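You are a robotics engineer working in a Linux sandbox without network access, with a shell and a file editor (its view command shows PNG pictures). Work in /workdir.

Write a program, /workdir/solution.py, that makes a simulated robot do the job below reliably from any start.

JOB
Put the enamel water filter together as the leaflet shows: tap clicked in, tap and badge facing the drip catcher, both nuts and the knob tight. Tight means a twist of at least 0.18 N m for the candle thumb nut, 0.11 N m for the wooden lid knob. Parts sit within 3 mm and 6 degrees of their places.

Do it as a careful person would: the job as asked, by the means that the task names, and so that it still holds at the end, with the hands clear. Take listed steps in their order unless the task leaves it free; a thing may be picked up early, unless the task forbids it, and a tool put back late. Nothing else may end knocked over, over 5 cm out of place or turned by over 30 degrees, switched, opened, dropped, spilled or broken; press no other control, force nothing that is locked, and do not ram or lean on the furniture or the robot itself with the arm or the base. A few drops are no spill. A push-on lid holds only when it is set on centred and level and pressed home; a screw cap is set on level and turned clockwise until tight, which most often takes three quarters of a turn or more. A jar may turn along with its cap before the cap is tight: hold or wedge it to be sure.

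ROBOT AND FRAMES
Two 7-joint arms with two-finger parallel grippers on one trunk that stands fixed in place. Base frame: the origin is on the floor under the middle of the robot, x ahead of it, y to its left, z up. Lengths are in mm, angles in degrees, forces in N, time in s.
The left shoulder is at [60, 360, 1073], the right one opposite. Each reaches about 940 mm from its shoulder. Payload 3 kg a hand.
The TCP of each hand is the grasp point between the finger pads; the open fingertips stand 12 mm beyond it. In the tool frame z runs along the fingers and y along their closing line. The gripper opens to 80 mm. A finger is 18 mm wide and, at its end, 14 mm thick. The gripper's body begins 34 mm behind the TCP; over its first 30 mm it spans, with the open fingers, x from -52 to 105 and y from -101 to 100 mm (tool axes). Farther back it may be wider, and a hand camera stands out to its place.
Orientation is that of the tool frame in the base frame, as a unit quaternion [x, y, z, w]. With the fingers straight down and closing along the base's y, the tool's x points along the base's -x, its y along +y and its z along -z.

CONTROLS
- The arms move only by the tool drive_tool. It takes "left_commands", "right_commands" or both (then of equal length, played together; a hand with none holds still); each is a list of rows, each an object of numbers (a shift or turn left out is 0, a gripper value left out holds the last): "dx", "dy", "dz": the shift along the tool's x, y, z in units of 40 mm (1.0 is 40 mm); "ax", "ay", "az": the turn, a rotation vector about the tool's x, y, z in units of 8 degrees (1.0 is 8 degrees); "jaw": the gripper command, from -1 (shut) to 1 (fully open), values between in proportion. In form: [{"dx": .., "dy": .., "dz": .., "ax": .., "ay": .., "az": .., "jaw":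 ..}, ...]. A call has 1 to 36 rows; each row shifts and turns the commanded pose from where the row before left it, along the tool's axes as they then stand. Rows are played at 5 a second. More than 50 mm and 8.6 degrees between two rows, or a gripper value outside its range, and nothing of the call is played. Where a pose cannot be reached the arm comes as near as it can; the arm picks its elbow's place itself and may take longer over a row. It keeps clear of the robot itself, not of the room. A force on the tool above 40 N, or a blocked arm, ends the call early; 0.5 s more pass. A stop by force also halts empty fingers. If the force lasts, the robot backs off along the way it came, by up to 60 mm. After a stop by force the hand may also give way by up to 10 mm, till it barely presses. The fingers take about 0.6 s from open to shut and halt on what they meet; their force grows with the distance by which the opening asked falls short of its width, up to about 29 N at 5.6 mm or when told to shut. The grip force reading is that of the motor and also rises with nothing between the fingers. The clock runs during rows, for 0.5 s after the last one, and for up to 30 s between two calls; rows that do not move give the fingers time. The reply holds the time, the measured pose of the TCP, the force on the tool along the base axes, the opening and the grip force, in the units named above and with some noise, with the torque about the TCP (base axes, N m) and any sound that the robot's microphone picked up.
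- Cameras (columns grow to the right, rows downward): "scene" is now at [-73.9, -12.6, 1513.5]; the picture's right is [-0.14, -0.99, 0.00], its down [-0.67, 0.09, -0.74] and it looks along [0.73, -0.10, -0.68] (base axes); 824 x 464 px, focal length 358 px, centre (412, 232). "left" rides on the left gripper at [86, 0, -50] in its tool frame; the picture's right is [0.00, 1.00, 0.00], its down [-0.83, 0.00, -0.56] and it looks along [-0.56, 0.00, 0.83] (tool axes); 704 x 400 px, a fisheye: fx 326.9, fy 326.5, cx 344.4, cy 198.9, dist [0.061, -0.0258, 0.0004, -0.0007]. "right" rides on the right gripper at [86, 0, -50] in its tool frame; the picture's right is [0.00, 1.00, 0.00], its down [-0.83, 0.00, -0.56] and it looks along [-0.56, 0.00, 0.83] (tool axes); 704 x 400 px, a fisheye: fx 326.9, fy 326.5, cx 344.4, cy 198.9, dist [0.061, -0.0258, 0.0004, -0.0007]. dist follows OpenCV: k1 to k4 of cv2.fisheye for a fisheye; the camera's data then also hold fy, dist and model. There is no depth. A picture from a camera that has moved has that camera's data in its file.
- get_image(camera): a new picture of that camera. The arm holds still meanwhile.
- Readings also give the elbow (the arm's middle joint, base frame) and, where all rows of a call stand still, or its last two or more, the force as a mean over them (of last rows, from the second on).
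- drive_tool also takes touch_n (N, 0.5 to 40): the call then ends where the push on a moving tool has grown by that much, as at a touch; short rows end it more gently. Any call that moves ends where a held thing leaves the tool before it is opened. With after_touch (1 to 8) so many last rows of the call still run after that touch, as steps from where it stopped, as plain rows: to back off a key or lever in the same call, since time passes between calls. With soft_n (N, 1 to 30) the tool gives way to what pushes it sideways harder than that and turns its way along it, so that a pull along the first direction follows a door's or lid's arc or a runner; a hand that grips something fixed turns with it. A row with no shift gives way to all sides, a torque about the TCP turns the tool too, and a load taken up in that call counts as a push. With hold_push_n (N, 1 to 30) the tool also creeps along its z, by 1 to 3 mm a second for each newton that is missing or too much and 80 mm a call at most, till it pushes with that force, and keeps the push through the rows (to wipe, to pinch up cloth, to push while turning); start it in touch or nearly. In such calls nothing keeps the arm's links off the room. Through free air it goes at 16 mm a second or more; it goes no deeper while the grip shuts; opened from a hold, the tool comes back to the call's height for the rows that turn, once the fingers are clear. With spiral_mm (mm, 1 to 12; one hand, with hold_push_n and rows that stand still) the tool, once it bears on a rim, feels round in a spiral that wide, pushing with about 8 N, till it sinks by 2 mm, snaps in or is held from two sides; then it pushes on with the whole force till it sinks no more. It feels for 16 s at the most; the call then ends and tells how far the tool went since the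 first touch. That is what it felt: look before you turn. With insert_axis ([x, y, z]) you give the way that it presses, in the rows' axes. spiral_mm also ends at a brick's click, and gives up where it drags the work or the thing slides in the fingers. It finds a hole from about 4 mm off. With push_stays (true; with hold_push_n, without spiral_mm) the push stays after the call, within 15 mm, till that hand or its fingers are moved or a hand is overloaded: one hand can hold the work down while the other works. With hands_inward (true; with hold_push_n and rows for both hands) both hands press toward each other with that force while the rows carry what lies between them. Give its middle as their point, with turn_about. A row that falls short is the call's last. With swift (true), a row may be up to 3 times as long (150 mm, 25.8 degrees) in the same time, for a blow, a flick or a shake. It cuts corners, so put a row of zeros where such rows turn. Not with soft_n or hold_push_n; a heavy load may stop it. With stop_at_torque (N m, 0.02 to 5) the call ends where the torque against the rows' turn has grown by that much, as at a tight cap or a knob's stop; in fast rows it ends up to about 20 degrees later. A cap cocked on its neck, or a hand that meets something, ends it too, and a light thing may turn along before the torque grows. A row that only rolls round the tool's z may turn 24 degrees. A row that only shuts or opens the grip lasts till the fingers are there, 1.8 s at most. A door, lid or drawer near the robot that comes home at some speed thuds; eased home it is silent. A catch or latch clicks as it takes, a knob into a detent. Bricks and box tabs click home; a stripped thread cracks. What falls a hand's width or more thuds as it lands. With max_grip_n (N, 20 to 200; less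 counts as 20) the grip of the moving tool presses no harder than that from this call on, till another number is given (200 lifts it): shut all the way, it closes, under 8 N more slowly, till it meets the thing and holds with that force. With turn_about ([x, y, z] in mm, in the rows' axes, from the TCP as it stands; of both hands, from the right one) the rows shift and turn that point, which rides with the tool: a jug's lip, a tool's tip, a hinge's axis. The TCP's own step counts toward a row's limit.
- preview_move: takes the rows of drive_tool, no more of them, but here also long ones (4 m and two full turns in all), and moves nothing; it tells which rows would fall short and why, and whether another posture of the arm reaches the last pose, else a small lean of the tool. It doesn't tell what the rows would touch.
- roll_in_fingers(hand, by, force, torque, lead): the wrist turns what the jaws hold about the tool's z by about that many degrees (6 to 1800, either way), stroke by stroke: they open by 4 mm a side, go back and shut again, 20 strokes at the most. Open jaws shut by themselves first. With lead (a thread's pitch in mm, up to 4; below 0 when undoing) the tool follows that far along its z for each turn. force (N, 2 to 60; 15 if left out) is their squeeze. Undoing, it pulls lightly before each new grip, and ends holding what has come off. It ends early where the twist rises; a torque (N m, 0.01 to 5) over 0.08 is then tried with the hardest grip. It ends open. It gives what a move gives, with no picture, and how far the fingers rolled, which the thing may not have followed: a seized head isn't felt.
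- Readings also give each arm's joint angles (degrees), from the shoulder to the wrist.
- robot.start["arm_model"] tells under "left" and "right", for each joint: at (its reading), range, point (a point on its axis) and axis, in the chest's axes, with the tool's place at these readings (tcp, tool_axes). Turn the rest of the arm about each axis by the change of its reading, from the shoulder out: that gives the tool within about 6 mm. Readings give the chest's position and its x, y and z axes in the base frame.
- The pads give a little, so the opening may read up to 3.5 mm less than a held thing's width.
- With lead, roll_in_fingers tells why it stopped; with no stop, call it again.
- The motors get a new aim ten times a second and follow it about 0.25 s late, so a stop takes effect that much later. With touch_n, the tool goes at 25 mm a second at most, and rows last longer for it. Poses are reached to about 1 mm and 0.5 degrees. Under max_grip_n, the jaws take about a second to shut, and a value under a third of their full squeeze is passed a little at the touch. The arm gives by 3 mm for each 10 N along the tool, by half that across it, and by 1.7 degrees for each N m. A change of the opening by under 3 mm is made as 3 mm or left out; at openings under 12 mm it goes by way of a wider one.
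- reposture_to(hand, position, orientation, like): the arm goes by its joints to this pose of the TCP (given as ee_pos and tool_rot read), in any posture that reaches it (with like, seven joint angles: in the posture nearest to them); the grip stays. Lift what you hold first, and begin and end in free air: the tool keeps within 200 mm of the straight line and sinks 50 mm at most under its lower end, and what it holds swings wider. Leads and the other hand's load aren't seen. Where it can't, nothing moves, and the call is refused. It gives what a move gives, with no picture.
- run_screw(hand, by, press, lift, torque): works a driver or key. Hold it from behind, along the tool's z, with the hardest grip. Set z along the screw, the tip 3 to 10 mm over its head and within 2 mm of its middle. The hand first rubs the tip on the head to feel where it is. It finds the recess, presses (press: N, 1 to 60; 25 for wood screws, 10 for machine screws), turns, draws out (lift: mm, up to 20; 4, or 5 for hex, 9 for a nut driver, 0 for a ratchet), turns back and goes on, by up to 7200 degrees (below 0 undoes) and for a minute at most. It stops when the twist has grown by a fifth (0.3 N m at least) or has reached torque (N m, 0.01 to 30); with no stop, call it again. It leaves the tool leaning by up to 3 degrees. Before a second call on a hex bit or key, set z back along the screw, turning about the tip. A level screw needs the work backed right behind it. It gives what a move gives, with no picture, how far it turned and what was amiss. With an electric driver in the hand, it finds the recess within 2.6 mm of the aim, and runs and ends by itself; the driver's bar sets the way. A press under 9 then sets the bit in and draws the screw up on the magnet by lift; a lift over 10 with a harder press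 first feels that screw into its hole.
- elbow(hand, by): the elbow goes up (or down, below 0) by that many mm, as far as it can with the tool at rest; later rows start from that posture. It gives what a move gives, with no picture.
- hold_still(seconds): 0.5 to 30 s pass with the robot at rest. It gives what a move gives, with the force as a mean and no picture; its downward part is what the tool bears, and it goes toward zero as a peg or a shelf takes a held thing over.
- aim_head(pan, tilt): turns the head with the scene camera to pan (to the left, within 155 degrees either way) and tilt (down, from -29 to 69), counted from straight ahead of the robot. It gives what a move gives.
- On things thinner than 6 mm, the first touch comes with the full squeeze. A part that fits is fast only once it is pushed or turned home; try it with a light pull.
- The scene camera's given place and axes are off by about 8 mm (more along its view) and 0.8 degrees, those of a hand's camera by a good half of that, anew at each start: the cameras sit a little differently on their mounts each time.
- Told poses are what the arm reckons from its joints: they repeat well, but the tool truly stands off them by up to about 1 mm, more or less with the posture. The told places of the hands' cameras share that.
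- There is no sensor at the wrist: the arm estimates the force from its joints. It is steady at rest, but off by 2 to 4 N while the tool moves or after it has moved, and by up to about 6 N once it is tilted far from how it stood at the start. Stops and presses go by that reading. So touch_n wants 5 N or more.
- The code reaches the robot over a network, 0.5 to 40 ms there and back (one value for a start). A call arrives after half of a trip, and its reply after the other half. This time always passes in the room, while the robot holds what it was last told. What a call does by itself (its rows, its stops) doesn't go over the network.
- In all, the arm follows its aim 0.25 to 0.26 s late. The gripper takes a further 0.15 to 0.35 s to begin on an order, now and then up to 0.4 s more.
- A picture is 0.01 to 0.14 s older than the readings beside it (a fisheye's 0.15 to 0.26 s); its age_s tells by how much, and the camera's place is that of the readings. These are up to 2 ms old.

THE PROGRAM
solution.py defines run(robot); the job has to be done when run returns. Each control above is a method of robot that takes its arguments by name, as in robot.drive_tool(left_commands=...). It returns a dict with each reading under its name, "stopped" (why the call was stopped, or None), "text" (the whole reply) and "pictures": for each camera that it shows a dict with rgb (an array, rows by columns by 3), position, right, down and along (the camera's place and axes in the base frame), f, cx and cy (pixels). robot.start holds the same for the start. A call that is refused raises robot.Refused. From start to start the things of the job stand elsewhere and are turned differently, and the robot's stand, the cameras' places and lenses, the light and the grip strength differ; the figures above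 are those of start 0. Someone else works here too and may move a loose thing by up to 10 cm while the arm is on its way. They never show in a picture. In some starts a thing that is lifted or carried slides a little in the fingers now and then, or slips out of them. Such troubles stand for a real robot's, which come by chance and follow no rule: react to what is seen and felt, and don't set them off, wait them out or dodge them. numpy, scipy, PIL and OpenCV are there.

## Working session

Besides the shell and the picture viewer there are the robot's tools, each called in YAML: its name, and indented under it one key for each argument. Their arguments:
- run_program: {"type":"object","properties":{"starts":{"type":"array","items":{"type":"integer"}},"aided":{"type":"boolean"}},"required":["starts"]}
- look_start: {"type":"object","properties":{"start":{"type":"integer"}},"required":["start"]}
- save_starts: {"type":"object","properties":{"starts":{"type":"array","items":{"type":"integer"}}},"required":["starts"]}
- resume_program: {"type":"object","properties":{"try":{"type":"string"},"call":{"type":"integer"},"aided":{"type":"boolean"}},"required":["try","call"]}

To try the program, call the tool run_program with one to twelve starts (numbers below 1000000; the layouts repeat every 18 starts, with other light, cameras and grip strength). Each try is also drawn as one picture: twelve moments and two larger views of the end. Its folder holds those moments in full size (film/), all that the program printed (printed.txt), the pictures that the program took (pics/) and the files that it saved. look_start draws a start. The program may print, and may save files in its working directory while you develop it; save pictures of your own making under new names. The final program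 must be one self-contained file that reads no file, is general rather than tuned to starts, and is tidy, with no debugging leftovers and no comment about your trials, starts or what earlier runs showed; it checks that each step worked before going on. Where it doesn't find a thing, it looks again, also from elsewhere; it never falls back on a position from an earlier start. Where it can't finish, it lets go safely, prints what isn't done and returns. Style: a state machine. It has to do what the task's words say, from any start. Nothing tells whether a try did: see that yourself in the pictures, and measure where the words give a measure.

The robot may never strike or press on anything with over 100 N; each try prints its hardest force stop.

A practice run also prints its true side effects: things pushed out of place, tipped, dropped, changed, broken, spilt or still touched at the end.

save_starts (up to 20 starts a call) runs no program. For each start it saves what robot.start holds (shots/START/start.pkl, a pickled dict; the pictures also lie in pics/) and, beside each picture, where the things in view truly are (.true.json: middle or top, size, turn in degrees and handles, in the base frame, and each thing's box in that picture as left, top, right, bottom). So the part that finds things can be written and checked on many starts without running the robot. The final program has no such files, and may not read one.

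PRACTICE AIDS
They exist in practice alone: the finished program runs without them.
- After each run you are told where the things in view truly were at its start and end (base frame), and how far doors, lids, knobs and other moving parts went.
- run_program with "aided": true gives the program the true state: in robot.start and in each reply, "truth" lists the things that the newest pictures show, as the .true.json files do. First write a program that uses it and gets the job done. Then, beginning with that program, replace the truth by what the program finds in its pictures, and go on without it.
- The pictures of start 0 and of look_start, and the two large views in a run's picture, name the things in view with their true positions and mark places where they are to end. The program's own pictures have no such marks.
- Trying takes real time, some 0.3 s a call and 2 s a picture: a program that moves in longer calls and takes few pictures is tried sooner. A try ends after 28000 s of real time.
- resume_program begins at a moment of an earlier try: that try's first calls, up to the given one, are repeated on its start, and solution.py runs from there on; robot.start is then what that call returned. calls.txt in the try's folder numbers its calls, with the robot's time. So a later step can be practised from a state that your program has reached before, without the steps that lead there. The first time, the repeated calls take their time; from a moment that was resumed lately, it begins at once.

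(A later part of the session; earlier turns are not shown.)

```bash
cd /workdir; cat src/g_work.py
```

```text
# ---------------------------------------------------------------- handling

SURVEY = (((580, 500, 1090), 0), ((700, 480, 980), -70), ((700, 120, 980), 70), ((600, 200, 1090), 0))


class Worker:
    """Looks, fetches and sets down; raises Setback where something does not work out."""

    def __init__(self, robot):
        self.arms = [Arm(robot, "left"), Arm(robot, "right")]
        self.scene = Scene()
        self.planner = Planner(self.scene, self.arms)
        self.busy = None

    def other(self, arm):
        return self.arms[arm is self.arms[0]]

    def go(self, arm, *targets, **options):
        arrived = arm.move(*targets, **options)
        self.check_load(arm)
        if not arrived:
            raise Setback(f"the {arm.side} hand stopped on its way: {arm.stopped or 'it fell short'}")

    def check_load(self, arm):
        part = arm.load
        if part:
            part.pose = arm.pose @ arm.hold
            if not arm.grips(part.kind):
                part.land()
                arm.load = None
                raise Slip(f"the {part.kind.name} is no longer in the fingers")

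    def travel(self, arm, target):
        """Takes the hand to a pose round whatever is in the way; an idle other hand parks first."""
        other = self.other(arm)
        if target is not arm.home and not other.load and not other.way_out:
            self.park(other)
        way = self.planner.route(arm, target)
        if not way:
            raise Setback(f"there is no free way for the {arm.side} hand")
        arm.way_out = None
        self.go(arm, *way, speed=CARRY if arm.load else FAST)
        arm.aim, self.busy = arm.pose, arm
        if not arm.load:
            arm.unwind()

    def park(self, arm):
        if arm.aim.distance_to(arm.home) > 20:
            self.travel(arm, arm.home)

    def look(self, arm):
        view = arm.look()
        self.check_load(arm)
        self.scene.notice(view, *(each.load for each in self.arms))
        return view

    def survey(self, shift):
        """Pictures of the whole table by both hands, from poses moved by shift."""
        views = []
        for arm in self.arms:
            arm.jaws(80)
            for (x, y, z), yaw in SURVEY:
                pose = hand(np.array([x, y * arm.sign, z]) + shift, yaw * arm.sign)
                if self.planner.effort(arm, pose, 0, 80, ()) < 3:
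                    self.travel(arm, pose)
                    views.append(arm.look())
            if not self.scene.known():
                views[-1].balance()
        return views

    def view_filter(self, top, back=110.0, rise=90.0, arm=None, yaw=0.0, leans=(0, 10, 20)):
        """A picture of the filter from in front of its top part and above it."""
        arm, stand = arm or self.busy, self.scene.stand.pose
        point = at_height(stand(SEAT) - back * heading(stand.yaw + yaw), top.pose.p[2] + top.kind.height + rise)
        poses = [pinch(point, stand.yaw + yaw, lean) for lean in leans]
        self.travel(arm, min(poses, key=lambda pose: round(arm.strain(pose), 0)))
        return self.look(arm)

    def measure_filter(self):
        """Measures how the stand and the pots on it sit and face; tells whether all of that showed."""
        scene = self.scene
        tank, chamber = scene.tank, scene.chamber
        top = max((part for part in scene.parts if part.placed), key=lambda part: part.pose.p[2] + part.kind.height)
        marks = [(tank, scene.tap, TAP.shape) if scene.tap.placed else (tank, tank, TANK.mark)]
        if chamber.placed:
            marks.append((chamber, chamber, BADGE))
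        upper = marks[-1][0]
        self.busy.jaws(80)
        above = self.view_filter(top, 110, 60)
        for yaw in (0, 20, -20):
            front = self.view_filter(upper, 192, 16, yaw=yaw, leans=[20])
            shown = scene.follow(scene.stand, [above, front])
            if not scene.lid.placed:
                scene.follow(upper, [above, front])
            for pot, part, shape in marks:
                shown &= scene.follow_turn(pot, part, shape, [front])
            if shown:
                return True
        return False

    def locate(self, part, arm):
        """Measures a part from where the hand is, else from higher up."""
        for _ in range(3):
            views = [self.look(arm)]
            if self.scene.follow(part, views) or (not part.placed and self.scene.search(part, views, 130)):
                return
            self.travel(arm, arm.aim.shifted(Z * 70))
        raise Setback(f"the {part.kind.name} is not where it was seen last")

    def reach_for(self, part, plan):
        """Brings the open fingers to the plan's grip; tells whether the part has stayed for it."""
        arm, planned = plan.arm, part.pose
        arm.jaws(part.kind.gape)
        self.travel(arm, (planned @ plan.grip).shifted(Z * HOVER))
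        self.locate(part, arm)
        if part.pose.distance_to(planned) > 10 or part.pose.angle_to(planned) > 8:
            return False
        grip = part.pose @ plan.grip
        arm.way_out = grip.shifted(Z * HOVER)
        self.go(arm, arm.way_out, speed=SLOW)
        down = arm.move(grip, speed=CREEP, touch_n=10) or arm.pose.p[2] < grip.p[2] + 3
        if down and part.on_table and part.kind is not TAP:
            self.scene.follow(part, [self.look(arm)], part.kind.held)
            down = grip.distance_to(part.pose @ plan.grip) < 6
        if down:
            arm.settle(part.pose @ plan.grip)
        else:
            self.back_off(arm)
        return down

    def lift(self, part, plan):
        """Shuts the fingers on a part and lifts it; a pot that slides far down in them is set back."""
        arm, origin, placed = plan.arm, part.pose, part.placed
        arm.jaws(0)
        if not arm.grips(part.kind):
            arm.jaws(part.kind.gape)
            raise Setback(f"the fingers did not close on the {part.kind.name}")
        if part.on_table:
            part.source = origin
        part.set(origin, False)
        hold, down = arm.pose.inverse() @ origin, arm.aim
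        arm.hold = arm.first_hold = hold.shifted(-Y * hold(plan.grip.p)[1])
        arm.load = part
        self.go(arm, down.shifted(Z * 35), speed=SLOW)
        if part.kind not in POTS:
            return True
        if self.check_hold(arm, self.look(arm)) and np.linalg.norm(arm.hold(plan.grip.p)) < 10:
            return True
        print(f"the {part.kind.name} has slid in the fingers and is taken anew")
        self.lower(arm, down, 0)
        self.let_go(arm, part, origin, placed)
        self.back_off(arm)
        return False

    def fetch(self, part, choose):
        """Picks the part up by the Plan that choose() gives, and gives that plan; None without one."""
        for _ in range(5):
            plan = choose()
            if not plan:
                return None
            if self.reach_for(part, plan) and self.lift(part, plan):
                return plan
        raise Setback(f"the fingers got no hold of the {part.kind.name}")

    def check_hold(self, arm, view):
        """Measures how the load sits in the fingers, slid or not; tells whether it showed there."""
        part = arm.load
        frame, screens = hand(arm.pose.p, hand_angles(arm.pose)[0]), self.scene.screens(part)
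        fits = []
        for slide in range(0, 28 if part.kind in POTS else 12, 4):
            if slide < 12 or not any(found.good for found in fits):
                start = (arm.pose @ arm.first_hold).shifted(-Z * slide)
                fits.append(fit(part.kind.held, start, [view], part.kind.play, (14, 7, 3, 2), screens, frame))
        found = max(fits, key=lambda each: each.merit)
        if found.support > 0.5 and found.hits >= 12:
            arm.hold, part.pose = arm.pose.inverse() @ found.pose, found.pose
        return found.support > 0.35 or found.expected < 30

    def align(self, arm, base, place, height):
        """Brings the load to height over its place on base, by what one picture shows of both.

        Gives the tool's pose with the load in that place.
        """
        for _ in range(4):
            view = self.look(arm)
            if not self.check_hold(arm, view):
                raise Setback(f"the {arm.load.kind.name} has shifted in the fingers")
            spread = (3, 3, 1.5, 0, 0, 2 if base.kind in (STAND, CHAMBER) else 0)
            found = self.scene.sight(base, [view], base.kind.seat, spread)
            if found.expected >= 40 and found.support < 0.3:
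                raise Setback(f"the {base.kind.name} is not where it was seen last")
            target = (found.pose if found.good else base.pose) @ place @ arm.hold.inverse()
            if found.good:
                base.pose = Pose(at_height(found.pose.p, base.pose.p[2]), found.pose.R)
            above = target.shifted(Z * height)
            if flat(above.p - arm.pose.p) < 0.6 and abs(above.p[2] - arm.pose.p[2]) < 3:
                break
            arm.settle(above)
        return target

    def lower(self, arm, target, beyond):
        """Feels its way down; gives how far above the target the hand has stopped."""
        arm.move(target.shifted(-Z * beyond), speed=FEEL, touch_n=9)
        self.check_load(arm)
        return arm.pose.p[2] - target.p[2]

    def let_go(self, arm, part, pose, placed):
        part.set(pose, placed)
        arm.load = None
        arm.jaws(max(part.kind.width + 12, 26))

    def back_off(self, arm):
        self.go(arm, arm.way_out, speed=SLOW)
        arm.way_out = None

    def put_on_table(self, arm, goal, anyhow=False):
        """Sets the load down at a goal; with anyhow, also where it meets something on the way down."""
        part, target = arm.load, goal @ arm.hold.inverse()
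        self.travel(arm, target.shifted(Z * 35))
        doubt = 12 if part.kind is TAP or self.check_hold(arm, self.look(arm)) else 22
        target = goal @ arm.hold.inverse()
        arm.way_out = target.shifted(Z * HOVER)
        free = arm.move(target.shifted(Z * (doubt + 7)), speed=CREEP, touch_n=10)
        if not (free and self.lower(arm, target, 5) < doubt or anyhow):
            raise Setback(f"the {part.kind.name} has met something on its way down")
        self.let_go(arm, part, goal, False)
        self.back_off(arm)
        self.locate(part, arm)

    def relay(self, part, target, useful=lambda pose: True):
        """Moves a part to a useful spot off the stand's way to target; tells whether there was a way."""
        def choose():
            goals = [(cost, pose) for cost, pose in self.planner.spots(part, target, self.arms) if useful(pose)]
            return self.planner.transfer(part, goals, TABLE + 35)

        plan = self.fetch(part, choose)
        if plan:
            self.put_on_table(plan.arm, plan.goal)
        return bool(plan)

    def bring(self, part, places, hover, grips=None):
        """Carries a part to hover mm over its base's origin, above one of the places (cost, pose).

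        A part that no hand can take there at once is first put where one can, or has a
        neighbour moved away. Gives the arm and the place.
        """
        base, scene, kind = part.base, self.scene, part.kind

        def choose(start=None):
            goals = [(cost, base.pose @ place) for cost, place in places]
            return self.planner.transfer(part, goals, base.pose.p[2] + hover, grips, start=start)

        @functools.cache
        def leads_on(x, y, yaw):
            return bool(choose(Pose.level([x, y, TABLE], yaw)))

        def useful(pose):
            return leads_on(*pose.p[:2], 0 if kind.round else round(pose.yaw) % 180)

        for _ in range(4):
            plan = self.fetch(part, choose)
            if plan:
                above = Pose(at_height(plan.goal.p, base.pose.p[2] + hover), plan.goal.R)
                self.travel(plan.arm, above @ plan.arm.hold.inverse())
                plan.arm.way_out = plan.arm.aim
                return plan.arm, base.pose.inverse() @ plan.goal
            if kind is TAP or not self.relay(part, scene.stand.pose, useful):
                others = scene.known(part, scene.stand, scene.tap, scene.rest)
                gaps = {each: each.gap(kind, part.pose) for each in others if not each.placed}
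                if not any(self.relay(each, scene.stand.pose, lambda pose: part.gap(each.kind, pose) > 100)
                           for each in sorted(gaps, key=gaps.get) if gaps[each] < 100):
                    break
        raise Setback(f"no hand can take the {kind.name} to its place")

    def leave(self, arm):
        """Lowers the load straight down till it bears on something, and lets go of it there."""
        part = arm.load
        arm.move(arm.aim.shifted(Z * (TABLE - 5 - part.pose.p[2])), speed=CREEP, touch_n=9)
        self.let_go(arm, part, arm.pose @ arm.hold, False)
        part.land()
        arm.way_out = arm.aim.shifted(Z * 45)
        self.back_off(arm)

    def discard(self, arm):
        """Puts what the hand holds back where it came from, else on a free spot, else straight down."""
        part, grip = arm.load, arm.hold.inverse()
        goals = [] if part.kind is TAP else self.planner.spots(part, self.scene.stand.pose, [arm])
        if all(other.gap(part.kind, part.source) > 3 for other in self.scene.known(part, self.scene.rest)):
            goals += [(0, pose) for pose in (spins(part.source) if part.kind.round else [part.source])]
        costs = [cost + self.planner.effort(arm, goal @ grip, HOVER, part.kind.gape, (part, self.scene.rest))
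                 for cost, goal in goals]
        if min(costs, default=np.inf) < np.inf:
            self.put_on_table(arm, goals[np.argmin(costs)][1], True)
        else:
            self.leave(arm)
```

```bash
cd /workdir; cat src/h_job.py
```

```text
# ---------------------------------------------------------------- the job

# A thread ends at top in its base's frame and takes its part travel mm above the part's place.
# The fingers hold the part at grip over its foot. It counts as tight after two twists (N m) above firm
# or one above sure; both lie above the twist that is asked for by more than the reading's noise.
Thread = collections.namedtuple("Thread", "top travel grip firm sure")
THREADS = {NUT: Thread(84.0, 7.4, 18.5, 0.22, 0.29), KNOB: Thread(51.0, 3.7, 19.0, 0.17, 0.23)}
PITCH, LONG_STROKE, SHORT_STROKE, LAST_STROKE = 1.25, 280.0, 13.0, 9.0
TIPPED = Pose([-25, 0, 0], turn(Y, -8)) @ Pose([25, 0, 0])


class Job(Worker):
    """The state machine: each state does a piece of its step, checks it and gives the next state."""

    def __init__(self, robot):
        super().__init__(robot)
        self.troubles = (Setback, robot.Refused)
        self.target, self.tight, self.turned = None, set(), collections.Counter()

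    def run(self):
        state, visits, setbacks = self.take_stock, collections.Counter(), collections.Counter()
        while state:
            name = state.__name__
            visits[name] += 1
            try:
                state = state()
            except self.troubles as trouble:
                print(f"{name}: {trouble}")
                setbacks[name] += 1
                state = self.recover
            if setbacks[name] > 4 or visits[name] > 30:
                state = self.give_up()

    def take_stock(self):
        for shift in ([0, 0, 0], [-40, -70, 30], [30, 60, -20]):
            missing = self.scene.take_stock(self.survey(shift))
            if not missing:
                if self.scene.tank.placed:
                    self.measure_filter()
                return self.place_stand
        raise Setback("cannot find the " + ", ".join(part.kind.name for part in missing))

    def place_stand(self):
        """Draws the stand, by the inside of its frame, to where both hands reach over it."""
        stand, catcher = self.scene.stand, self.scene.catcher
        there = self.target and stand.pose.distance_to(self.target) < 12
        if catcher.placed or (there and self.planner.can_take(catcher)):
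            return self.place_catcher
        target = self.target = self.planner.stand_target()
        if stand.pose.distance_to(target) < 6:
            return self.place_catcher
        blocking = self.planner.in_way(target)
        if blocking:
            if not any(self.relay(part, target) for part in blocking if part.kind not in (TAP, REST)):
                raise Setback("there is no room for the stand")
            return self.place_stand
        plan = self.planner.transfer(stand, [(0, target)], TABLE + HOVER)
        if not plan:
            raise Setback("no hand reaches the stand")
        if self.reach_for(stand, plan):
            arm = plan.arm
            arm.jaws(80)
            if not 60 < arm.opening < 74:
                raise Setback("the fingers are not in the stand's frame")
            drawn = arm.move(target @ plan.grip, speed=SLOW)
            stand.pose = Pose.level(at_height((arm.pose @ plan.grip.inverse()).p, TABLE), target.yaw)
            arm.jaws(STAND.gape)
            arm.way_out = arm.aim.shifted(Z * 90)
            if not drawn:
                raise Setback("the stand has caught on something")
            self.back_off(arm)
            self.locate(stand, arm)
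        return self.place_stand

    def confirm(self, part, view, within=3.0):
        """Checks in a picture that a part sits in its place; if not, it counts as loose again."""
        scene = self.scene
        if part.base is scene.stand:
            scene.follow(scene.stand, [view])
        found = scene.sight(part, [view], spread=(3, 3, 2, 2, 2, 0 if part.kind.round else 3))
        if not found.good:
            part.set(part.pose, False)
            raise Setback(f"the {part.kind.name} does not show in its place")
        off = found.pose.p - part.goal.p
        sits = bool(flat(off) < within and abs(off[2]) < 3.5 and found.pose.tilt < 3.5)
        part.set(Pose.level(found.pose.p - Z * off[2] * sits, found.pose.yaw), sits)
        return sits

    def put(self, arm, part, place, near):
        """Aligns the load from near mm above its place and lowers it there."""
        for nudge in (0 * Z, *heading(np.array([0, 180, 90, 270])) * 1.8):
            target = self.align(arm, part.base, place, near).shifted(nudge)
            arm.settle(target.shifted(Z * near))
            if self.lower(arm, target, 5 if place.p[2] < part.place.p[2] + 7.5 else 0) < 3.5:
                return
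            self.go(arm, target.shifted(Z * near), speed=CREEP)
        raise Setback(f"the {part.kind.name} does not go down into its place")

    def set_on(self, part, places, hover, near):
        """Carries a part over its base, sets it down in one of the places and lets go of it.

        The check that follows also tells about a part that has left the fingers early.
        """
        arm, place = self.bring(part, places, hover)
        with contextlib.suppress(Slip):
            self.put(arm, part, place, near - place.p[2])
        self.let_go(arm, part, part.goal @ Pose.level(0 * Z, place.yaw), True)
        arm.way_out = arm.aim.shifted(Z * max(hover - place.p[2], 45))
        self.back_off(arm)

    def place_catcher(self):
        """Sets the catcher into the frame, near edge first, which keeps the hand off the seat."""
        catcher = self.scene.catcher
        if catcher.placed:
            return self.place_tank
        places = [(0, catcher.place @ TIPPED @ Pose.level(0 * Z, yaw)) for yaw in (0, 180)]
        self.set_on(catcher, places, 50, 34)
        self.confirm(catcher, self.view_filter(self.scene.stand, 130, 70))
        return self.place_catcher

    def facing(self, pot):
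        """By how many degrees the pot's mark is turned away from the catcher."""
        return wrap(pot.pose.yaw - self.scene.stand.pose.yaw)

    def place_pot(self, pot, wanted, within):
        """Sets a pot on its base or turns it there; tells whether it already sat as wanted."""
        if pot.placed and abs(self.facing(pot) - wanted) < 2.5:
            return True
        base = pot.base
        aim = self.scene.stand.pose.yaw + wanted - base.pose.yaw
        places = [(0 if miss == 0 else 8 + abs(miss) / 30, pot.place @ Pose.level(0 * Z, aim + miss))
                  for miss in (0, 30, -30, 60, -60, 90, -90, 135, -135, 180)]
        hover = base.kind.height + 14
        self.set_on(pot, places, hover, hover - 3)
        views = [self.view_filter(pot, yaw=yaw * self.busy.sign) for yaw in (-25, 15)]
        if self.confirm(pot, views[-1], within) and not self.scene.find_yaw(pot, views):
            print(f"the mark of the {pot.kind.name} is not on the near side")
        return False

    def place_tank(self):
        if self.scene.tap.placed or self.place_pot(self.scene.tank, 1.0, 2.5):
            return self.fit_tap
        return self.place_tank

    def hold_tank(self, helper, arm, pose):
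        """Takes the tank by its far rim, clear of the other arm at that pose."""
        tank, theirs = self.scene.tank, arm.body(pose, arm.opening)

        def apart(grip):
            ours = helper.body(tank.pose @ grip, TANK.gape)
            gaps = np.linalg.norm(ours[:, None, :3] - theirs[:, :3], axis=-1) - ours[:, 3:] - theirs[:, 3]
            return gaps.min() > 25

        grips = [grip for grip in TANK.grips if 10 < helper.sign * azimuth(grip.p) < 50 and apart(grip)]
        plan = self.planner.transfer(tank, [(0, tank.pose)], tank.pose.p[2], grips, [helper])
        if not plan or not self.reach_for(tank, plan):
            raise Setback("the second hand cannot hold the tank")
        helper.jaws(0)
        if not helper.grips(TANK):
            raise Setback("the fingers did not close on the tank")

    def aim_tap(self, arm):
        """Looks at the socket past the held tap; gives the tool's pose with the tap in it."""
        scene = self.scene
        tank, screens = scene.tank.pose, scene.screens(scene.tank)
        for shift in ([-5, 50, 45], [-5, -50, 45], [-20, 30, 20]):
            self.go(arm, arm.way_out, arm.way_out.shifted(np.multiply(shift, [1, arm.sign, 1])), speed=SLOW)
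            view = self.look(arm)
            socket = max((fit(TANK.mark, tank.shifted(Y * y), [view], (0.5, 2, 2, 0, 0, 0), (10, 5, 3, 2), screens)
                          for y in (0, -5, 5)), key=lambda found: found.merit)
            if socket.hits >= 15 and socket.support > 0.45:
                return socket.pose @ scene.tap.place @ arm.hold.inverse()
        raise Setback("the tap's socket is not where it was seen last")

    def push_home(self, arm, target, along):
        """Pushes in small steps till the tap snaps in, then eases off; tells whether it has.

        A touch far short of the target is one on the socket's face, and is not pushed on.
        """
        arm.settle(target.shifted(-along * 22))
        arm.rest()
        free, arm.sounds = arm.force @ along, ""
        arm.move(target.shifted(along * 4), speed=FEEL, touch_n=8)
        for _ in range(20):
            force = free - arm.force @ along
            if "snap" in arm.sounds or force > (26 if (target.p - arm.pose.p) @ along < 9 else 10):
                break
            arm.move(arm.aim.shifted(along * 1.2), speed=FEEL)
        for _ in range(20):
            if free - arm.force @ along < 5:
                break
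            arm.move(arm.aim.shifted(-along * 1.0), speed=FEEL)
        return "snap" in arm.sounds

    def fit_tap(self):
        scene = self.scene
        tap, tank = scene.tap, scene.tank
        if tap.placed:
            return self.place_chamber
        arm, _ = self.bring(tap, [(0, tap.place.shifted(-X * 36))], 0)
        helper, along = self.other(arm), tank.pose.R[:, 0]
        self.hold_tank(helper, arm, tap.goal @ arm.hold.inverse())
        for nudge in ([0, 0, 0], [0, 0, 3], [0, 0, -3], [0, 0, 6], [0, 3, 0], [0, -3, 0], [0, 0, 9]):
            target = self.aim_tap(arm).shifted(nudge)
            self.go(arm, target.shifted(-along * 36), speed=SLOW)
            if self.push_home(arm, target, along):
                break
        else:
            raise Setback("the tap does not click in")
        self.let_go(arm, tap, tap.goal, True)
        arm.way_out = arm.aim @ Pose(-Z * 70)
        self.back_off(arm)
        helper.jaws(TANK.gape)
        self.back_off(helper)
        if "pop" in arm.sounds:
            raise Setback("the tap has come out again")
        view = self.view_filter(tank, arm=arm)
        self.confirm(tank, view, 4)
        if scene.sight(tap, [view], spread=(2, 2, 1, 0, 0, 2)).support < 0.4:
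            tap.set(Pose.level(at_height(tap.pose.p, TABLE)), False)
            raise Setback("the tap does not show in its socket")
        return self.place_tank

    def place_chamber(self):
        if self.scene.seals[0].placed or self.place_pot(self.scene.chamber, 1.5, 3.5):
            return self.place_seals
        return self.place_chamber

    def thread_on(self, part, heights):
        """Lets a part down a rod of the chamber to one of these heights; gives a view of the result."""
        places = [((z - heights[0]) / 4, pose) for z in heights for pose in spins(Pose(at_height(part.place.p, z)))]
        self.set_on(part, places, POT_HEIGHT + 12, ROD_TOP + 7)
        return self.view_filter(part.base, 20, 60)

    def place_seals(self):
        for seal in self.scene.seals:
            if not seal.placed:
                view = self.thread_on(seal, (83, 91, 97))
                face = seal.pose(10 * heading(np.arange(0, 360, 10.0)) + Z * SEAL.height)
                if view.sample(view.masks[RED], view.project(face)).mean() < 0.45:
                    seal.set(seal.pose, False)
                    raise Setback("the candle seal is not round its rod")
        return self.place_candles

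    def place_candles(self):
        for candle in self.scene.candles:
            if not candle.placed and not self.confirm(candle, self.thread_on(candle, (24, 32)), 4):
                raise Setback("the filter candle is not down on its seal")
        return self.fit_nuts

    def engage(self, arm, part, place):
        """Brings a nut or knob down to where its thread takes."""
        near = THREADS[part.kind].top + 7 - place.p[2]
        for _ in range(3):
            target = self.align(arm, part.base, place, near)
            arm.settle(target.shifted(Z * near))
            self.lower(arm, target, 3)
            for search in ({}, {"spiral_mm": 4}):
                arm.press([{}] * 5, 8, **search)
                if self.check_hold(arm, self.look(arm)) and part.pose.p[2] < part.base.pose(place.p)[2] + 3:
                    return
            self.go(arm, target.shifted(Z * near), speed=CREEP)
        raise Setback(f"the {part.kind.name} does not find its thread")

    def stroke(self, arm, part, degrees, push):
        """Turns a part clockwise, pushing down so that what lies below does not turn along.

        Gives the twist that it held against at the end, which is what goes when the fingers open.
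        """
        kind, thread = part.kind, THREADS[part.kind]
        rise = max(thread.travel - PITCH * self.turned[part] / 360, 0)
        point = at_height(part.pose.p, part.goal.p[2] + rise + thread.grip)
        roll = arm.roll(arm.pose)
        if roll - degrees < -LONG_STROKE / 2:
            roll = max(degrees - LONG_STROKE / 2, 100)
        grip = hand(point, arm.mid_yaw(point) + roll)
        self.go(arm, grip)
        arm.settle(grip)
        arm.jaws(0)
        if not arm.grips(kind):
            part.set(part.pose, self.turned[part] > 0)
            raise Setback(f"the fingers did not close on the {kind.name}")
        count = int(max(degrees / 20, 4))
        rows = [{}] * 4 + [{"az": degrees / count / 8}] * count + [{}] * 4
        arm.press(rows, push, **({"stop_at_torque": 0.4} if degrees > SHORT_STROKE else {}))
        self.turned[part] += roll - arm.roll(arm.pose)
        held = arm.torque[2]
        arm.jaws(kind.width + 10)
        twist = held - arm.torque[2]
        arm.move(arm.pose)
        return twist

    def screw_down(self, arm, part):
        """Runs a part down its thread in long strokes, then tightens it in short ones.

        The twist comes and goes as the fingers slip over the ribs, so every high reading counts.
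        Once the part bears, the push eases, which leaves the fingers more friction for the twist.
        """
        thread = THREADS[part.kind]
        run = (thread.travel - 0.3) / PITCH * 360
        for _ in range(12):
            free = run - self.turned[part]
            if free < 2 * SHORT_STROKE or self.stroke(arm, part, min(free, LONG_STROKE), 6) > thread.firm:
                break
        twist = bearing = proof = 0
        for _ in range(70):
            degrees = LAST_STROKE if twist > 0.12 else SHORT_STROKE
            twist = self.stroke(arm, part, degrees, float(np.clip(17 - bearing, 6, 13)))
            bearing += twist > 0.12 or bearing > 1
            proof += int(twist > thread.firm) + int(twist > thread.sure)
            if proof >= 2:
                return
        raise Setback(f"the {part.kind.name} does not get tight")

    def screw_on(self, part, hover):
        """Carries a nut or knob over its thread, at hover mm above its base's origin, and screws it tight."""
        kind, arm = part.kind, self.busy
        if part.placed:
            arm = min(self.arms, key=lambda each: each.strain(hand(part.pose.p, each.mid_yaw(part.pose.p))))
            arm.jaws(kind.width + 10)
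            self.travel(arm, hand(part.pose.p + Z * 55, arm.mid_yaw(part.pose.p)))
            self.locate(part.base, arm)
            arm.way_out = arm.aim
        else:
            places = [(0, pose) for pose in spins(part.place.shifted(Z * THREADS[kind].travel))]
            arm, place = self.bring(part, places, hover, [grip for grip in kind.grips if grip.R[2, 2] < -0.999])
            with contextlib.suppress(Slip):
                self.engage(arm, part, place)
            self.let_go(arm, part, Pose(at_height(part.pose.p, part.goal.p[2])), True)
            arm.move(arm.pose)
        self.screw_down(arm, part)
        arm.way_out = arm.aim.shifted(Z * 45)
        self.back_off(arm)
        self.tight.add(part)

    def fit_nuts(self):
        for nut in self.scene.nuts:
            if nut not in self.tight:
                self.measure_filter()
                self.screw_on(nut, CANDLE.height + 34)
        return self.square_up

    def turn_back(self, pot, handle):
        """Turns a pot in its seat, by its own rim or by the tap, till it is centred and faces the catcher."""
        off, axis = at_height(self.scene.tank.goal.p - pot.pose.p, 0), Pose(pot.pose.p)
        step = np.r_[off, -self.facing(pot) * Z]
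        plan = self.planner.transfer(handle, [(0, handle.pose.nudged(step, axis))], handle.pose.p[2] + HOVER)
        if not plan:
            raise Setback(f"no hand can turn the {pot.kind.name}")
        if self.reach_for(handle, plan):
            arm = plan.arm
            arm.jaws(0)
            if arm.grips(handle.kind):
                way = [arm.aim.nudged(share * step, axis) for share in (0, 0.25, 0.5, 0.75, 1)]
                self.go(arm, *[pose.shifted(Z * 1.5 * (handle is pot)) for pose in way], way[-1], speed=CREEP)
                arm.settle(way[-1])
                pot.pose = pot.pose.nudged(step, axis)
            arm.jaws(handle.kind.gape)
            arm.way_out = arm.aim.shifted(Z * HOVER)
            self.back_off(arm)

    def square_up(self):
        """Checks by the tap and the badge that no pot has turned along, and turns back one that has."""
        scene = self.scene
        tank, chamber = scene.tank, scene.chamber
        for tries_left in (4, 3, 2, 1, 0):
            if not self.measure_filter():
                raise Setback("the tap and the badge do not show")
            askew = abs(self.facing(chamber)) > 2.5 or (flat(chamber.pose.p - tank.goal.p) > 2.2 and tries_left > 2)
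            if tries_left and abs(self.facing(tank)) > 3.2:
                self.turn_back(tank, scene.tap)
            elif tries_left and askew and not scene.lid.placed:
                self.turn_back(chamber, chamber)
            else:
                return self.finish if scene.knob in self.tight else self.place_lid

    def place_lid(self):
        lid = self.scene.lid
        if lid.placed:
            return self.fit_knob
        self.set_on(lid, [(0, pose) for pose in spins(lid.place)], POT_HEIGHT + 14, POT_HEIGHT + 11)
        self.confirm(lid, self.view_filter(lid, 60, 35), 3.5)
        return self.place_lid

    def fit_knob(self):
        self.screw_on(self.scene.knob, LID.height + 10)
        return self.square_up

    def finish(self):
        for arm in self.arms:
            self.park(arm)
        askew = [pot.kind.name for pot in (self.scene.tank, self.scene.chamber) if abs(self.facing(pot)) > 6]
        print(f"Not done: the {askew[0]} is askew." if askew else "The water filter is put together.")

    def clear_hands(self):
        """Gets both hands out of the work and puts down what they hold."""
        for arm in sorted(self.arms, key=lambda arm: not arm.load):
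            if arm.way_out:
                if not arm.load:
                    arm.jaws(STAND.gape if arm.opening > 60 else arm.opening + 20)
                arm.aim = arm.pose
                self.back_off(arm)
        for arm in self.arms:
            if arm.load:
                self.discard(arm)

    def recover(self):
        self.clear_hands()
        return self.take_stock

    def give_up(self):
        with contextlib.suppress(*self.troubles):
            self.clear_hands()
        for arm in self.arms:
            with contextlib.suppress(*self.troubles):
                if arm.load:
                    self.leave(arm)
                self.park(arm)
        screwed = (NUT, KNOB)
        left = [part.kind.name for part in self.scene.parts
                if part.base and not (part in self.tight if part.kind in screwed else part.placed)]
        print("Not done: " + ", ".join(left))


def run(robot):
    Job(robot).run()
```

```bash
cd /workdir; cat src/a_geom.py src/c_parts.py
```

```text
"""Puts the enamel water filter together, in the order of its leaflet."""
import collections
import contextlib
import functools
import itertools

import cv2
import numpy as np
from scipy import ndimage
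from scipy.spatial.transform import Rotation

X, Y, Z = np.eye(3)
TABLE = 730.0


class Setback(Exception):
    """A step did not work out; its text says what was seen or felt."""


class Slip(Setback):
    """The fingers have lost what they held."""


# ---------------------------------------------------------------- geometry

def unit(v):
    v = np.asarray(v, float)
    return v / np.maximum(np.linalg.norm(v, axis=-1, keepdims=True), 1e-12)


def dot(a, b):
    return np.sum(a * b, axis=-1)


def turn(axis, degrees=1.0):
    return Rotation.from_rotvec(np.asarray(axis, float) * degrees, degrees=True).as_matrix()


def wrap(degrees):
    return (degrees + 180.0) % 360.0 - 180.0


def heading(degrees):
    a = np.radians(degrees)
    return np.stack([np.cos(a), np.sin(a), np.zeros_like(a)], axis=-1)


def azimuth(v):
    return np.degrees(np.arctan2(v[1], v[0]))


def flat(v):
    """Length of v's horizontal part."""
    return float(np.hypot(v[0], v[1]))


def at_height(p, z):
    return np.array([p[0], p[1], z], float)


class Pose:
    """A rigid frame: place p and rotation R."""

    def __init__(self, p, R=None):
        self.p = np.array(p, float)
        self.R = np.eye(3) if R is None else np.array(R, float)

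    @classmethod
    def level(cls, p, yaw=0.0):
        return cls(p, turn(Z, yaw))

    def __matmul__(self, other):
        return Pose(self(other.p), self.R @ other.R)

    def __call__(self, points):
        return np.asarray(points, float) @ self.R.T + self.p

    def inverse(self):
        return Pose(-self.R.T @ self.p, self.R.T)

    def shifted(self, shift):
        return Pose(self.p + shift, self.R)

    def nudged(self, step, frame=None):
        """Shifted by step[:3] and turned by step[3:] in a frame (by default a level one at p)."""
        frame = frame or Pose(self.p)
        return frame @ Pose(step[:3], turn(step[3:])) @ frame.inverse() @ self

    def distance_to(self, other):
        return float(np.linalg.norm(self.p - other.p))

    def angle_to(self, other):
        return np.degrees(Rotation.from_matrix(self.R.T @ other.R).magnitude())

    @property
    def yaw(self):
        return azimuth(self.R[:, 0])

    @property
    def tilt(self):
        return np.degrees(np.arccos(np.clip(self.R[2, 2], -1, 1)))



# ---------------------------------------------------------------- the parts

DOWN = np.diag([-1.0, 1.0, -1.0])
RIM_RADIUS, POT_HEIGHT, ROD_OFFSET, ROD_TOP = 83.6, 120.0, 39.0, 108.0
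SEAT, FRAME = np.array([42.8, 0, 66.0]), np.array([-102.7, 0, 14.0])
STEM_HEIGHT, SOCKET_MOUTH = 34.2, 104.4
POT_WALL = (0 * Z, 83.0, 116.0)
HUNG = (1, 1, 3, 3, 2, 1)


def hand(p, yaw, lean=(0, 0, 0)):
    """A tool pose with the fingers down, then swung by |lean| degrees toward lean.

    At yaw 0 the fingers close along the base's y and the camera looks along its x.
    """
    return Pose(p, turn(np.cross(lean, Z)) @ turn(Z, yaw) @ DOWN)


def hand_angles(pose):
    """The yaw and lean of hand() for a tool pose."""
    fingers = pose.R[:, 2]
    lean = unit(at_height(fingers, 0)) * np.degrees(np.arctan2(flat(fingers), -fingers[2]))
    return azimuth((turn(np.cross(Z, lean)) @ pose.R @ DOWN)[:, 0]), lean


def pinch(p, yaw, lean=0.0):
    """A tool pose whose fingers close along a level line."""
    return hand(p, yaw, lean * heading(yaw))


def outside(*excess):
    """Signed distance to a solid, from the excess over each of its bounds."""
    excess = np.stack(excess)
    return np.linalg.norm(np.maximum(excess, 0), axis=0) + np.minimum(excess.max(0), 0)


class Drum:
    """An upright cylinder or tube."""

    def __init__(self, radius, low, high, bore=-1e3, x=0.0, y=0.0):
        self.radius, self.low, self.high, self.bore, self.centre = radius, low, high, bore, [x, y, 0]

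    def distance(self, points):
        r, z = np.linalg.norm((points - self.centre)[:, :2], axis=1), points[:, 2]
        return outside(np.maximum(r - self.radius, self.bore - r), np.maximum(self.low - z, z - self.high))

    def cloud(self):
        ring = heading(np.linspace(0, 360, 8 + int(self.radius / 4), endpoint=False)) * self.radius
        heights = np.linspace(self.low, self.high, 2 + int((self.high - self.low) / 40))
        core = Z * heights.mean() + X * max(self.bore + self.radius, 0) / 2
        return np.vstack([ring + Z * z for z in heights] + [core]) + self.centre


class Block:
    def __init__(self, low, high):
        self.low, self.high = np.array(low, float), np.array(high, float)

    def distance(self, points):
        return outside(*np.maximum(self.low - points, points - self.high).T)

    def cloud(self):
        spans = [np.linspace(a, b, 2 + int((b - a) / 30)) for a, b in zip(self.low, self.high)]
        return np.array([*itertools.product(*spans), (self.low + self.high) / 2])


def annulus(inner, outer, centre=0.0):
    return lambda x, y: (np.hypot(x - centre, y) >= inner) & (np.hypot(x - centre, y) <= outer)


def oblong(half_x, half_y, hole=(0, 0), centre=0.0):
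    return lambda x, y: ((np.abs(x - centre) <= half_x) & (np.abs(y) <= half_y)
                         & ((np.abs(x - centre) >= hole[0]) | (np.abs(y) >= hole[1])))


class Kind:
    """What all parts of one kind share. Its frame has the origin under the part's middle.

    patches (colour, height, weight, region) tell how it looks from afar, at each of yaws; shape
    holds its edges and solids its bulk. grips are tool poses on it and width is what the jaws read
    there. mark holds the edges that tell a pot's yaw, held those that show from a grip, and seat
    those by which the next part is aimed. play is how far it may slide and swing in the fingers.
    """

    def __init__(self, name, shape, solids, patches=(), yaws=(0,), grips=(), width=0.0,
                 mark=None, held=None, seat=None, play=(0.6, 0.3, 3, 1, 1, 0.3)):
        self.name, self.shape, self.solids, self.patches = name, shape, solids, patches
        self.yaws, self.grips, self.width = yaws, grips, width
        self.mark, self.held, self.seat, self.play = mark, held or shape, seat or shape, play
        self.cloud = np.vstack([solid.cloud() for solid in solids])
        self.radius, self.height = np.linalg.norm(self.cloud[:, :2], axis=1).max(), self.cloud[:, 2].max()
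        self.round = len(yaws) == 1
        self.spread = SLIDE if self.round else SLIDE_TURN
        self.gape = min(width + 26, 70)

    def distance(self, pose, points):
        local = pose.inverse()(points)
        return np.min([solid.distance(local) for solid in self.solids], 0)


def round_grips(height, leans):
    return [pinch(Z * max(height, 13.5 + abs(lean) / 12), yaw, lean)
            for yaw in range(0, 360, 15) for lean in leans]


def puck_kind(name, radius, height, hole, colour, width, grip_height):
    shape = Shape((0 * Z, radius - 1.5, height - 1)).rim(radius, height, 1, colour, 1.3).rim(radius, 0, -1, colour, 1.3)
    if hole:
        shape.ring(hole, height, -1, colour, count=12)
    patches = [(colour, height, 1, annulus(hole + 2, radius - 2)), (colour, height / 2, -1, annulus(25, 31))]
    return Kind(name, shape, [Drum(radius, 0, height)], patches, width=width, play=(0.4, 0.3, 3, 0, 0, 0),
                grips=round_grips(grip_height, (0, 20, -20, -35, -50)))


def candle_kind():
    shape = Shape((0 * Z, 21, 69)).rim(22.75, 72, 1, BLUE, 1).rim(22.75, 66, -1, BLUE, 1).rim(22.75, 0, -1, BLUE, 1)
    patches = [(BLUE, 72, 1, annulus(12, 21)), (BLUE, 69, -1, annulus(29, 35))]
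    return Kind("filter candle", shape.ring(4.75, 72, -1, BLUE, count=12), [Drum(22.75, 0, 72)], patches,
                grips=round_grips(68, (0, 20, -20, 35, -35, -50)), width=42.7)


def pot_kind(name, foot, mark, extras, tips=Shape()):
    wall = (Z * (foot + 1), 84.3, 114 - foot)
    shape = Shape(wall).ring(83.65, 118.15, 1, DARK, 1.87, 60).ring(83.65, 118.15, -1, DARK, 1.87, 60)
    held = Shape(POT_WALL).join(shape).rod(Z * 20, Z * 85, 84.7, TEAL, step=8).rim(84.5, foot, -1, TEAL, count=150)
    patches = [(DARK, 118, 1.3, annulus(81.5, 85.8)), (DARK, 118, -1, annulus(66, 76))]
    grips = [pinch(heading(side) * RIM_RADIUS + Z * height, side + way, lean)
             for side in range(0, 360, 15) for way in (90, -90)
             for lean, height in ((0, 100), (15, 102), (-15, 102), (30, 109), (-30, 109))]
    solids = [Drum(85.5, 0, POT_HEIGHT, 80), Drum(50, 0, 14)] + extras
    return Kind(name, shape, solids, patches, grips=grips, width=3.8, mark=mark, held=held,
                seat=Shape(wall).join(shape).join(tips), play=HUNG)


def tank_kind():
    socket = Shape().ring(12.9, SOCKET_MOUTH, 1, ANY, count=24).ring(8.8, SOCKET_MOUTH, -1, ANY, count=24)
    socket.rod(Z * 89, Z * 103, 12.9, ANY, step=2)
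    mark = Shape(POT_WALL).join(socket, Pose(Z * STEM_HEIGHT, turn(Y, -90)))
    return pot_kind("tank", 1.8, mark, [Block([-SOCKET_MOUTH, -13, 21], [-85, 13, 47])])


def badge_shape():
    around = np.radians(np.arange(0, 360, 9))
    out = heading(180 + 15.8 * np.cos(around))
    return Shape(POT_WALL).loop(out * 85.4 + np.outer(67.7 + 11.3 * np.sin(around), Z), out, PALE)


def chamber_kind():
    rods = Shape()
    for y in (ROD_OFFSET, -ROD_OFFSET):
        rods.rod([0, y, 60], [0, y, ROD_TOP - 1], 3.9, ANY, step=4)
    solids = [Drum(4, 0, ROD_TOP, y=y) for y in (ROD_OFFSET, -ROD_OFFSET)]
    return pot_kind("top chamber", 11, badge_shape().join(rods), solids, rods)


def lid_kind():
    shape = Shape((Z * 9, 84, 3)).ring(85.2, 10, 1, TEAL, count=90)
    patches = [(TEAL, 14, 1.1, annulus(30, 80)), (TEAL, 10, -1, annulus(95, 105))]
    solids = [Drum(87, 0, 14), Drum(55, 0, 23), Drum(12, 0, 39), Drum(4, 0, 51)]
    return Kind("lid", shape, solids, patches, width=23.5, play=HUNG,
                grips=round_grips(40, (0, 10, 20, -10, -20, -30)))


def stand_kind():
    shape = Shape((at_height(SEAT, 55), 95, 16))
    shape.box([-142.5, -100.3, 0], [142.5, 100.3, 14.5], WOOD, 5, step=8, skip=[(0, 1)])
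    seat = Shape().rim(97.2, 73.8, 1, WOOD, 1.4, 64).ring(90.5, 73.8, -1, LIGHT, count=48)
    shape.join(seat, Pose(at_height(SEAT, 0)))
    solids = [Block([-142.5, -100, 0], [142.5, 100, 14]), Drum(97.3, 54, 74, 87, x=SEAT[0]),
              Drum(88, 14, 66, x=SEAT[0])]
    for side in (1, -1):
        y, (front, back) = side * 46.8, FRAME[0] + np.array([-26.5, 26.5])
        shape.mark([front, y, 20.5], [back, y, 20.5], Z, -side * Y, LIGHT, step=6)
        for x, inward in ((front, X), (back, -X)):
            shape.mark([x, y, 20.5], [x, side * 15, 20.5], Z, inward, LIGHT, step=6)
    patches = [(WOOD, 14, 0.5, oblong(138, 96)), (WOOD, 72, 0.6, annulus(0, 93, SEAT[0])),
               (WOOD, 7, -1.2, oblong(82, 124, (66, 108), -85))]
    grips = [pinch([-114, 0, 27.5], yaw) for yaw in (0, 180)]
    return Kind("stand", shape, solids, patches, range(-40, 41, 8), grips, 26)


def catcher_kind():
    shape = Shape(*[(Y * y + Z, 23, 20) for y in (-21, 0, 21)])
    shape.box([-24.8, -44.8, 0], [24.8, 44.8, 21.8], DARK, 2.8)
    corners = np.array([[21, 41, 22], [-21, 41, 22], [-21, -41, 22], [21, -41, 22]])
    for a, b, outward in zip(corners, np.roll(corners, -1, 0), (Y, -X, -Y, X)):
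        shape.mark(a, b, Z, outward, LIGHT, step=5)
    patches = [(DARK, 11, 1.2, oblong(28, 48)), (DARK, 11, -1.2, oblong(46, 66, (37, 57)))]
    grips = [pinch([0, y, 25], yaw, lean) for y in (30, 0, -30) for yaw in (90, -90) for lean in (0, 20, -20, -35)]
    return Kind("drip catcher", shape, [Block([-25, -45, 0], [25, 45, 22])], patches, range(0, 180, 15),
                grips=grips, width=49.2)


def tap_kind():
    """The tap's origin lies where the table is under it as it lies on its rest, stem along x."""
    stem = Shape().rod(Z * 13, Z * 26, 6.8, ANY, step=2).rim(6.8, 27.7, 1, ANY, 2, count=16)
    shape = Shape(([-20.5, 0, 45], 5.5, 29), ([-19.5, 0, 26], 9.5, 17), ([0, 0, 26], 9.5, 17))
    shape.box([-30, -11.3, 25], [11.3, 11.3, 44.4], ANY, 1.5, step=3, skip=[(2, 0)])
    shape.mark([-30, -8, 28], [-30, 8, 28], -X, -Z, ANY, step=2)
    shape.box([-24.5, -5.7, 49], [-16.4, 5.7, 75.1], DARK, 3.2, step=1.5, skip=[(2, 0)])
    shape.join(stem, Pose(Z * STEM_HEIGHT, turn(Y, 90)))
    patches = [(WOOD, 10, 1.0, oblong(24, 22, centre=-9)), (WOOD, 10, -1, annulus(50, 58, -9)),
               (DARK, 66, 0.5, annulus(0, 5, -20.5))]
    solids = [Block([-30, -12, 9], [11, 12, 45]), Block([-25, -6, 45], [-16, 6, 75]),
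              Block([11, -7, 27], [28, 7, 41])]
    return Kind("tap", shape, solids, patches, range(0, 360, 15), width=23.8,
                grips=[pinch([-13, 0, 43.5], 0, lean) for lean in (20, 25, 30)])


def open_pads():
    """The edges of the black finger pads, in the frame of a fully open hand."""
    shape = Shape()
    for side in (np.array([1, 1, 1]), np.array([1, -1, 1])):
        for a, b, face, outward in (([8.7, 49.5, -4.1], [8.7, 49.4, 7.9], X, Y),
                                    ([-7.3, 48.55, -5.65], [6.7, 48.55, -5.65], -Z, Y),
                                    ([8.7, 42, 9.45], [8.7, 48, 9.45], X, Z),
                                    ([-9.3, 42, -5.5], [-9.3, 47, -5.5], -Z, -X)):
            shape.mark(side * a, side * b, face, side * outward, DARK, step=2)
    return shape


PADS, BADGE = open_pads(), badge_shape()
STAND, CATCHER, TANK, TAP = stand_kind(), catcher_kind(), tank_kind(), tap_kind()
CHAMBER, CANDLE, LID = chamber_kind(), candle_kind(), lid_kind()
SEAL = puck_kind("candle seal", 16, 10, 4.5, RED, 28.6, 13.5)
NUT = puck_kind("thumb nut", 15, 14, 4.15, BLUE, 28.7, 16)
KNOB = puck_kind("lid knob", 15.8, 22, 0, WOOD, 31, 17)
POTS = (TANK, CHAMBER)
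REST = Kind("tap rest", Shape(), [Block([-33, -22, 0], [15, 22, 24])])


class Part:
    """One part: where it is, where it last stood on the table, and its place on the part that takes it.

    Once it is placed, it follows that part.
    """

    def __init__(self, kind, base=None, place=None):
        self.kind, self.base, self.place = kind, base, place
        self.placed, self._pose, self.source = False, None, None

    @property
    def pose(self):
        return self.base.pose @ self._pose if self.placed else self._pose

    @pose.setter
    def pose(self, pose):
        self._pose = self.base.pose.inverse() @ pose if self.placed else pose

    def set(self, pose, placed):
        self.placed = placed
        self.pose = pose

    def land(self):
        """Takes it that the part has come straight down: into its place if it was over that."""
        floor = self.goal.p[2] if flat(self.goal.p - self.pose.p) < 15 else TABLE
        self.set(Pose.level(at_height(self.pose.p, floor), self.pose.yaw), False)

    def stands_on(self, other):
        return self.placed and (self.base is other or self.base.stands_on(other))

    @property
    def on_table(self):
        return self.pose.p[2] < TABLE + 3

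    @property
    def goal(self):
        return self.base.pose @ self.place

    def distance(self, points):
        return self.kind.distance(self.pose, points)

    def gap(self, kind, pose):
        """The least distance to a part of that kind at that pose."""
        apart = flat(pose.p - self.pose.p) - kind.radius - self.kind.radius
        if apart > 80:
            return apart
        return min(self.distance(pose(kind.cloud)).min(), kind.distance(pose, self.pose(self.kind.cloud)).min())
```

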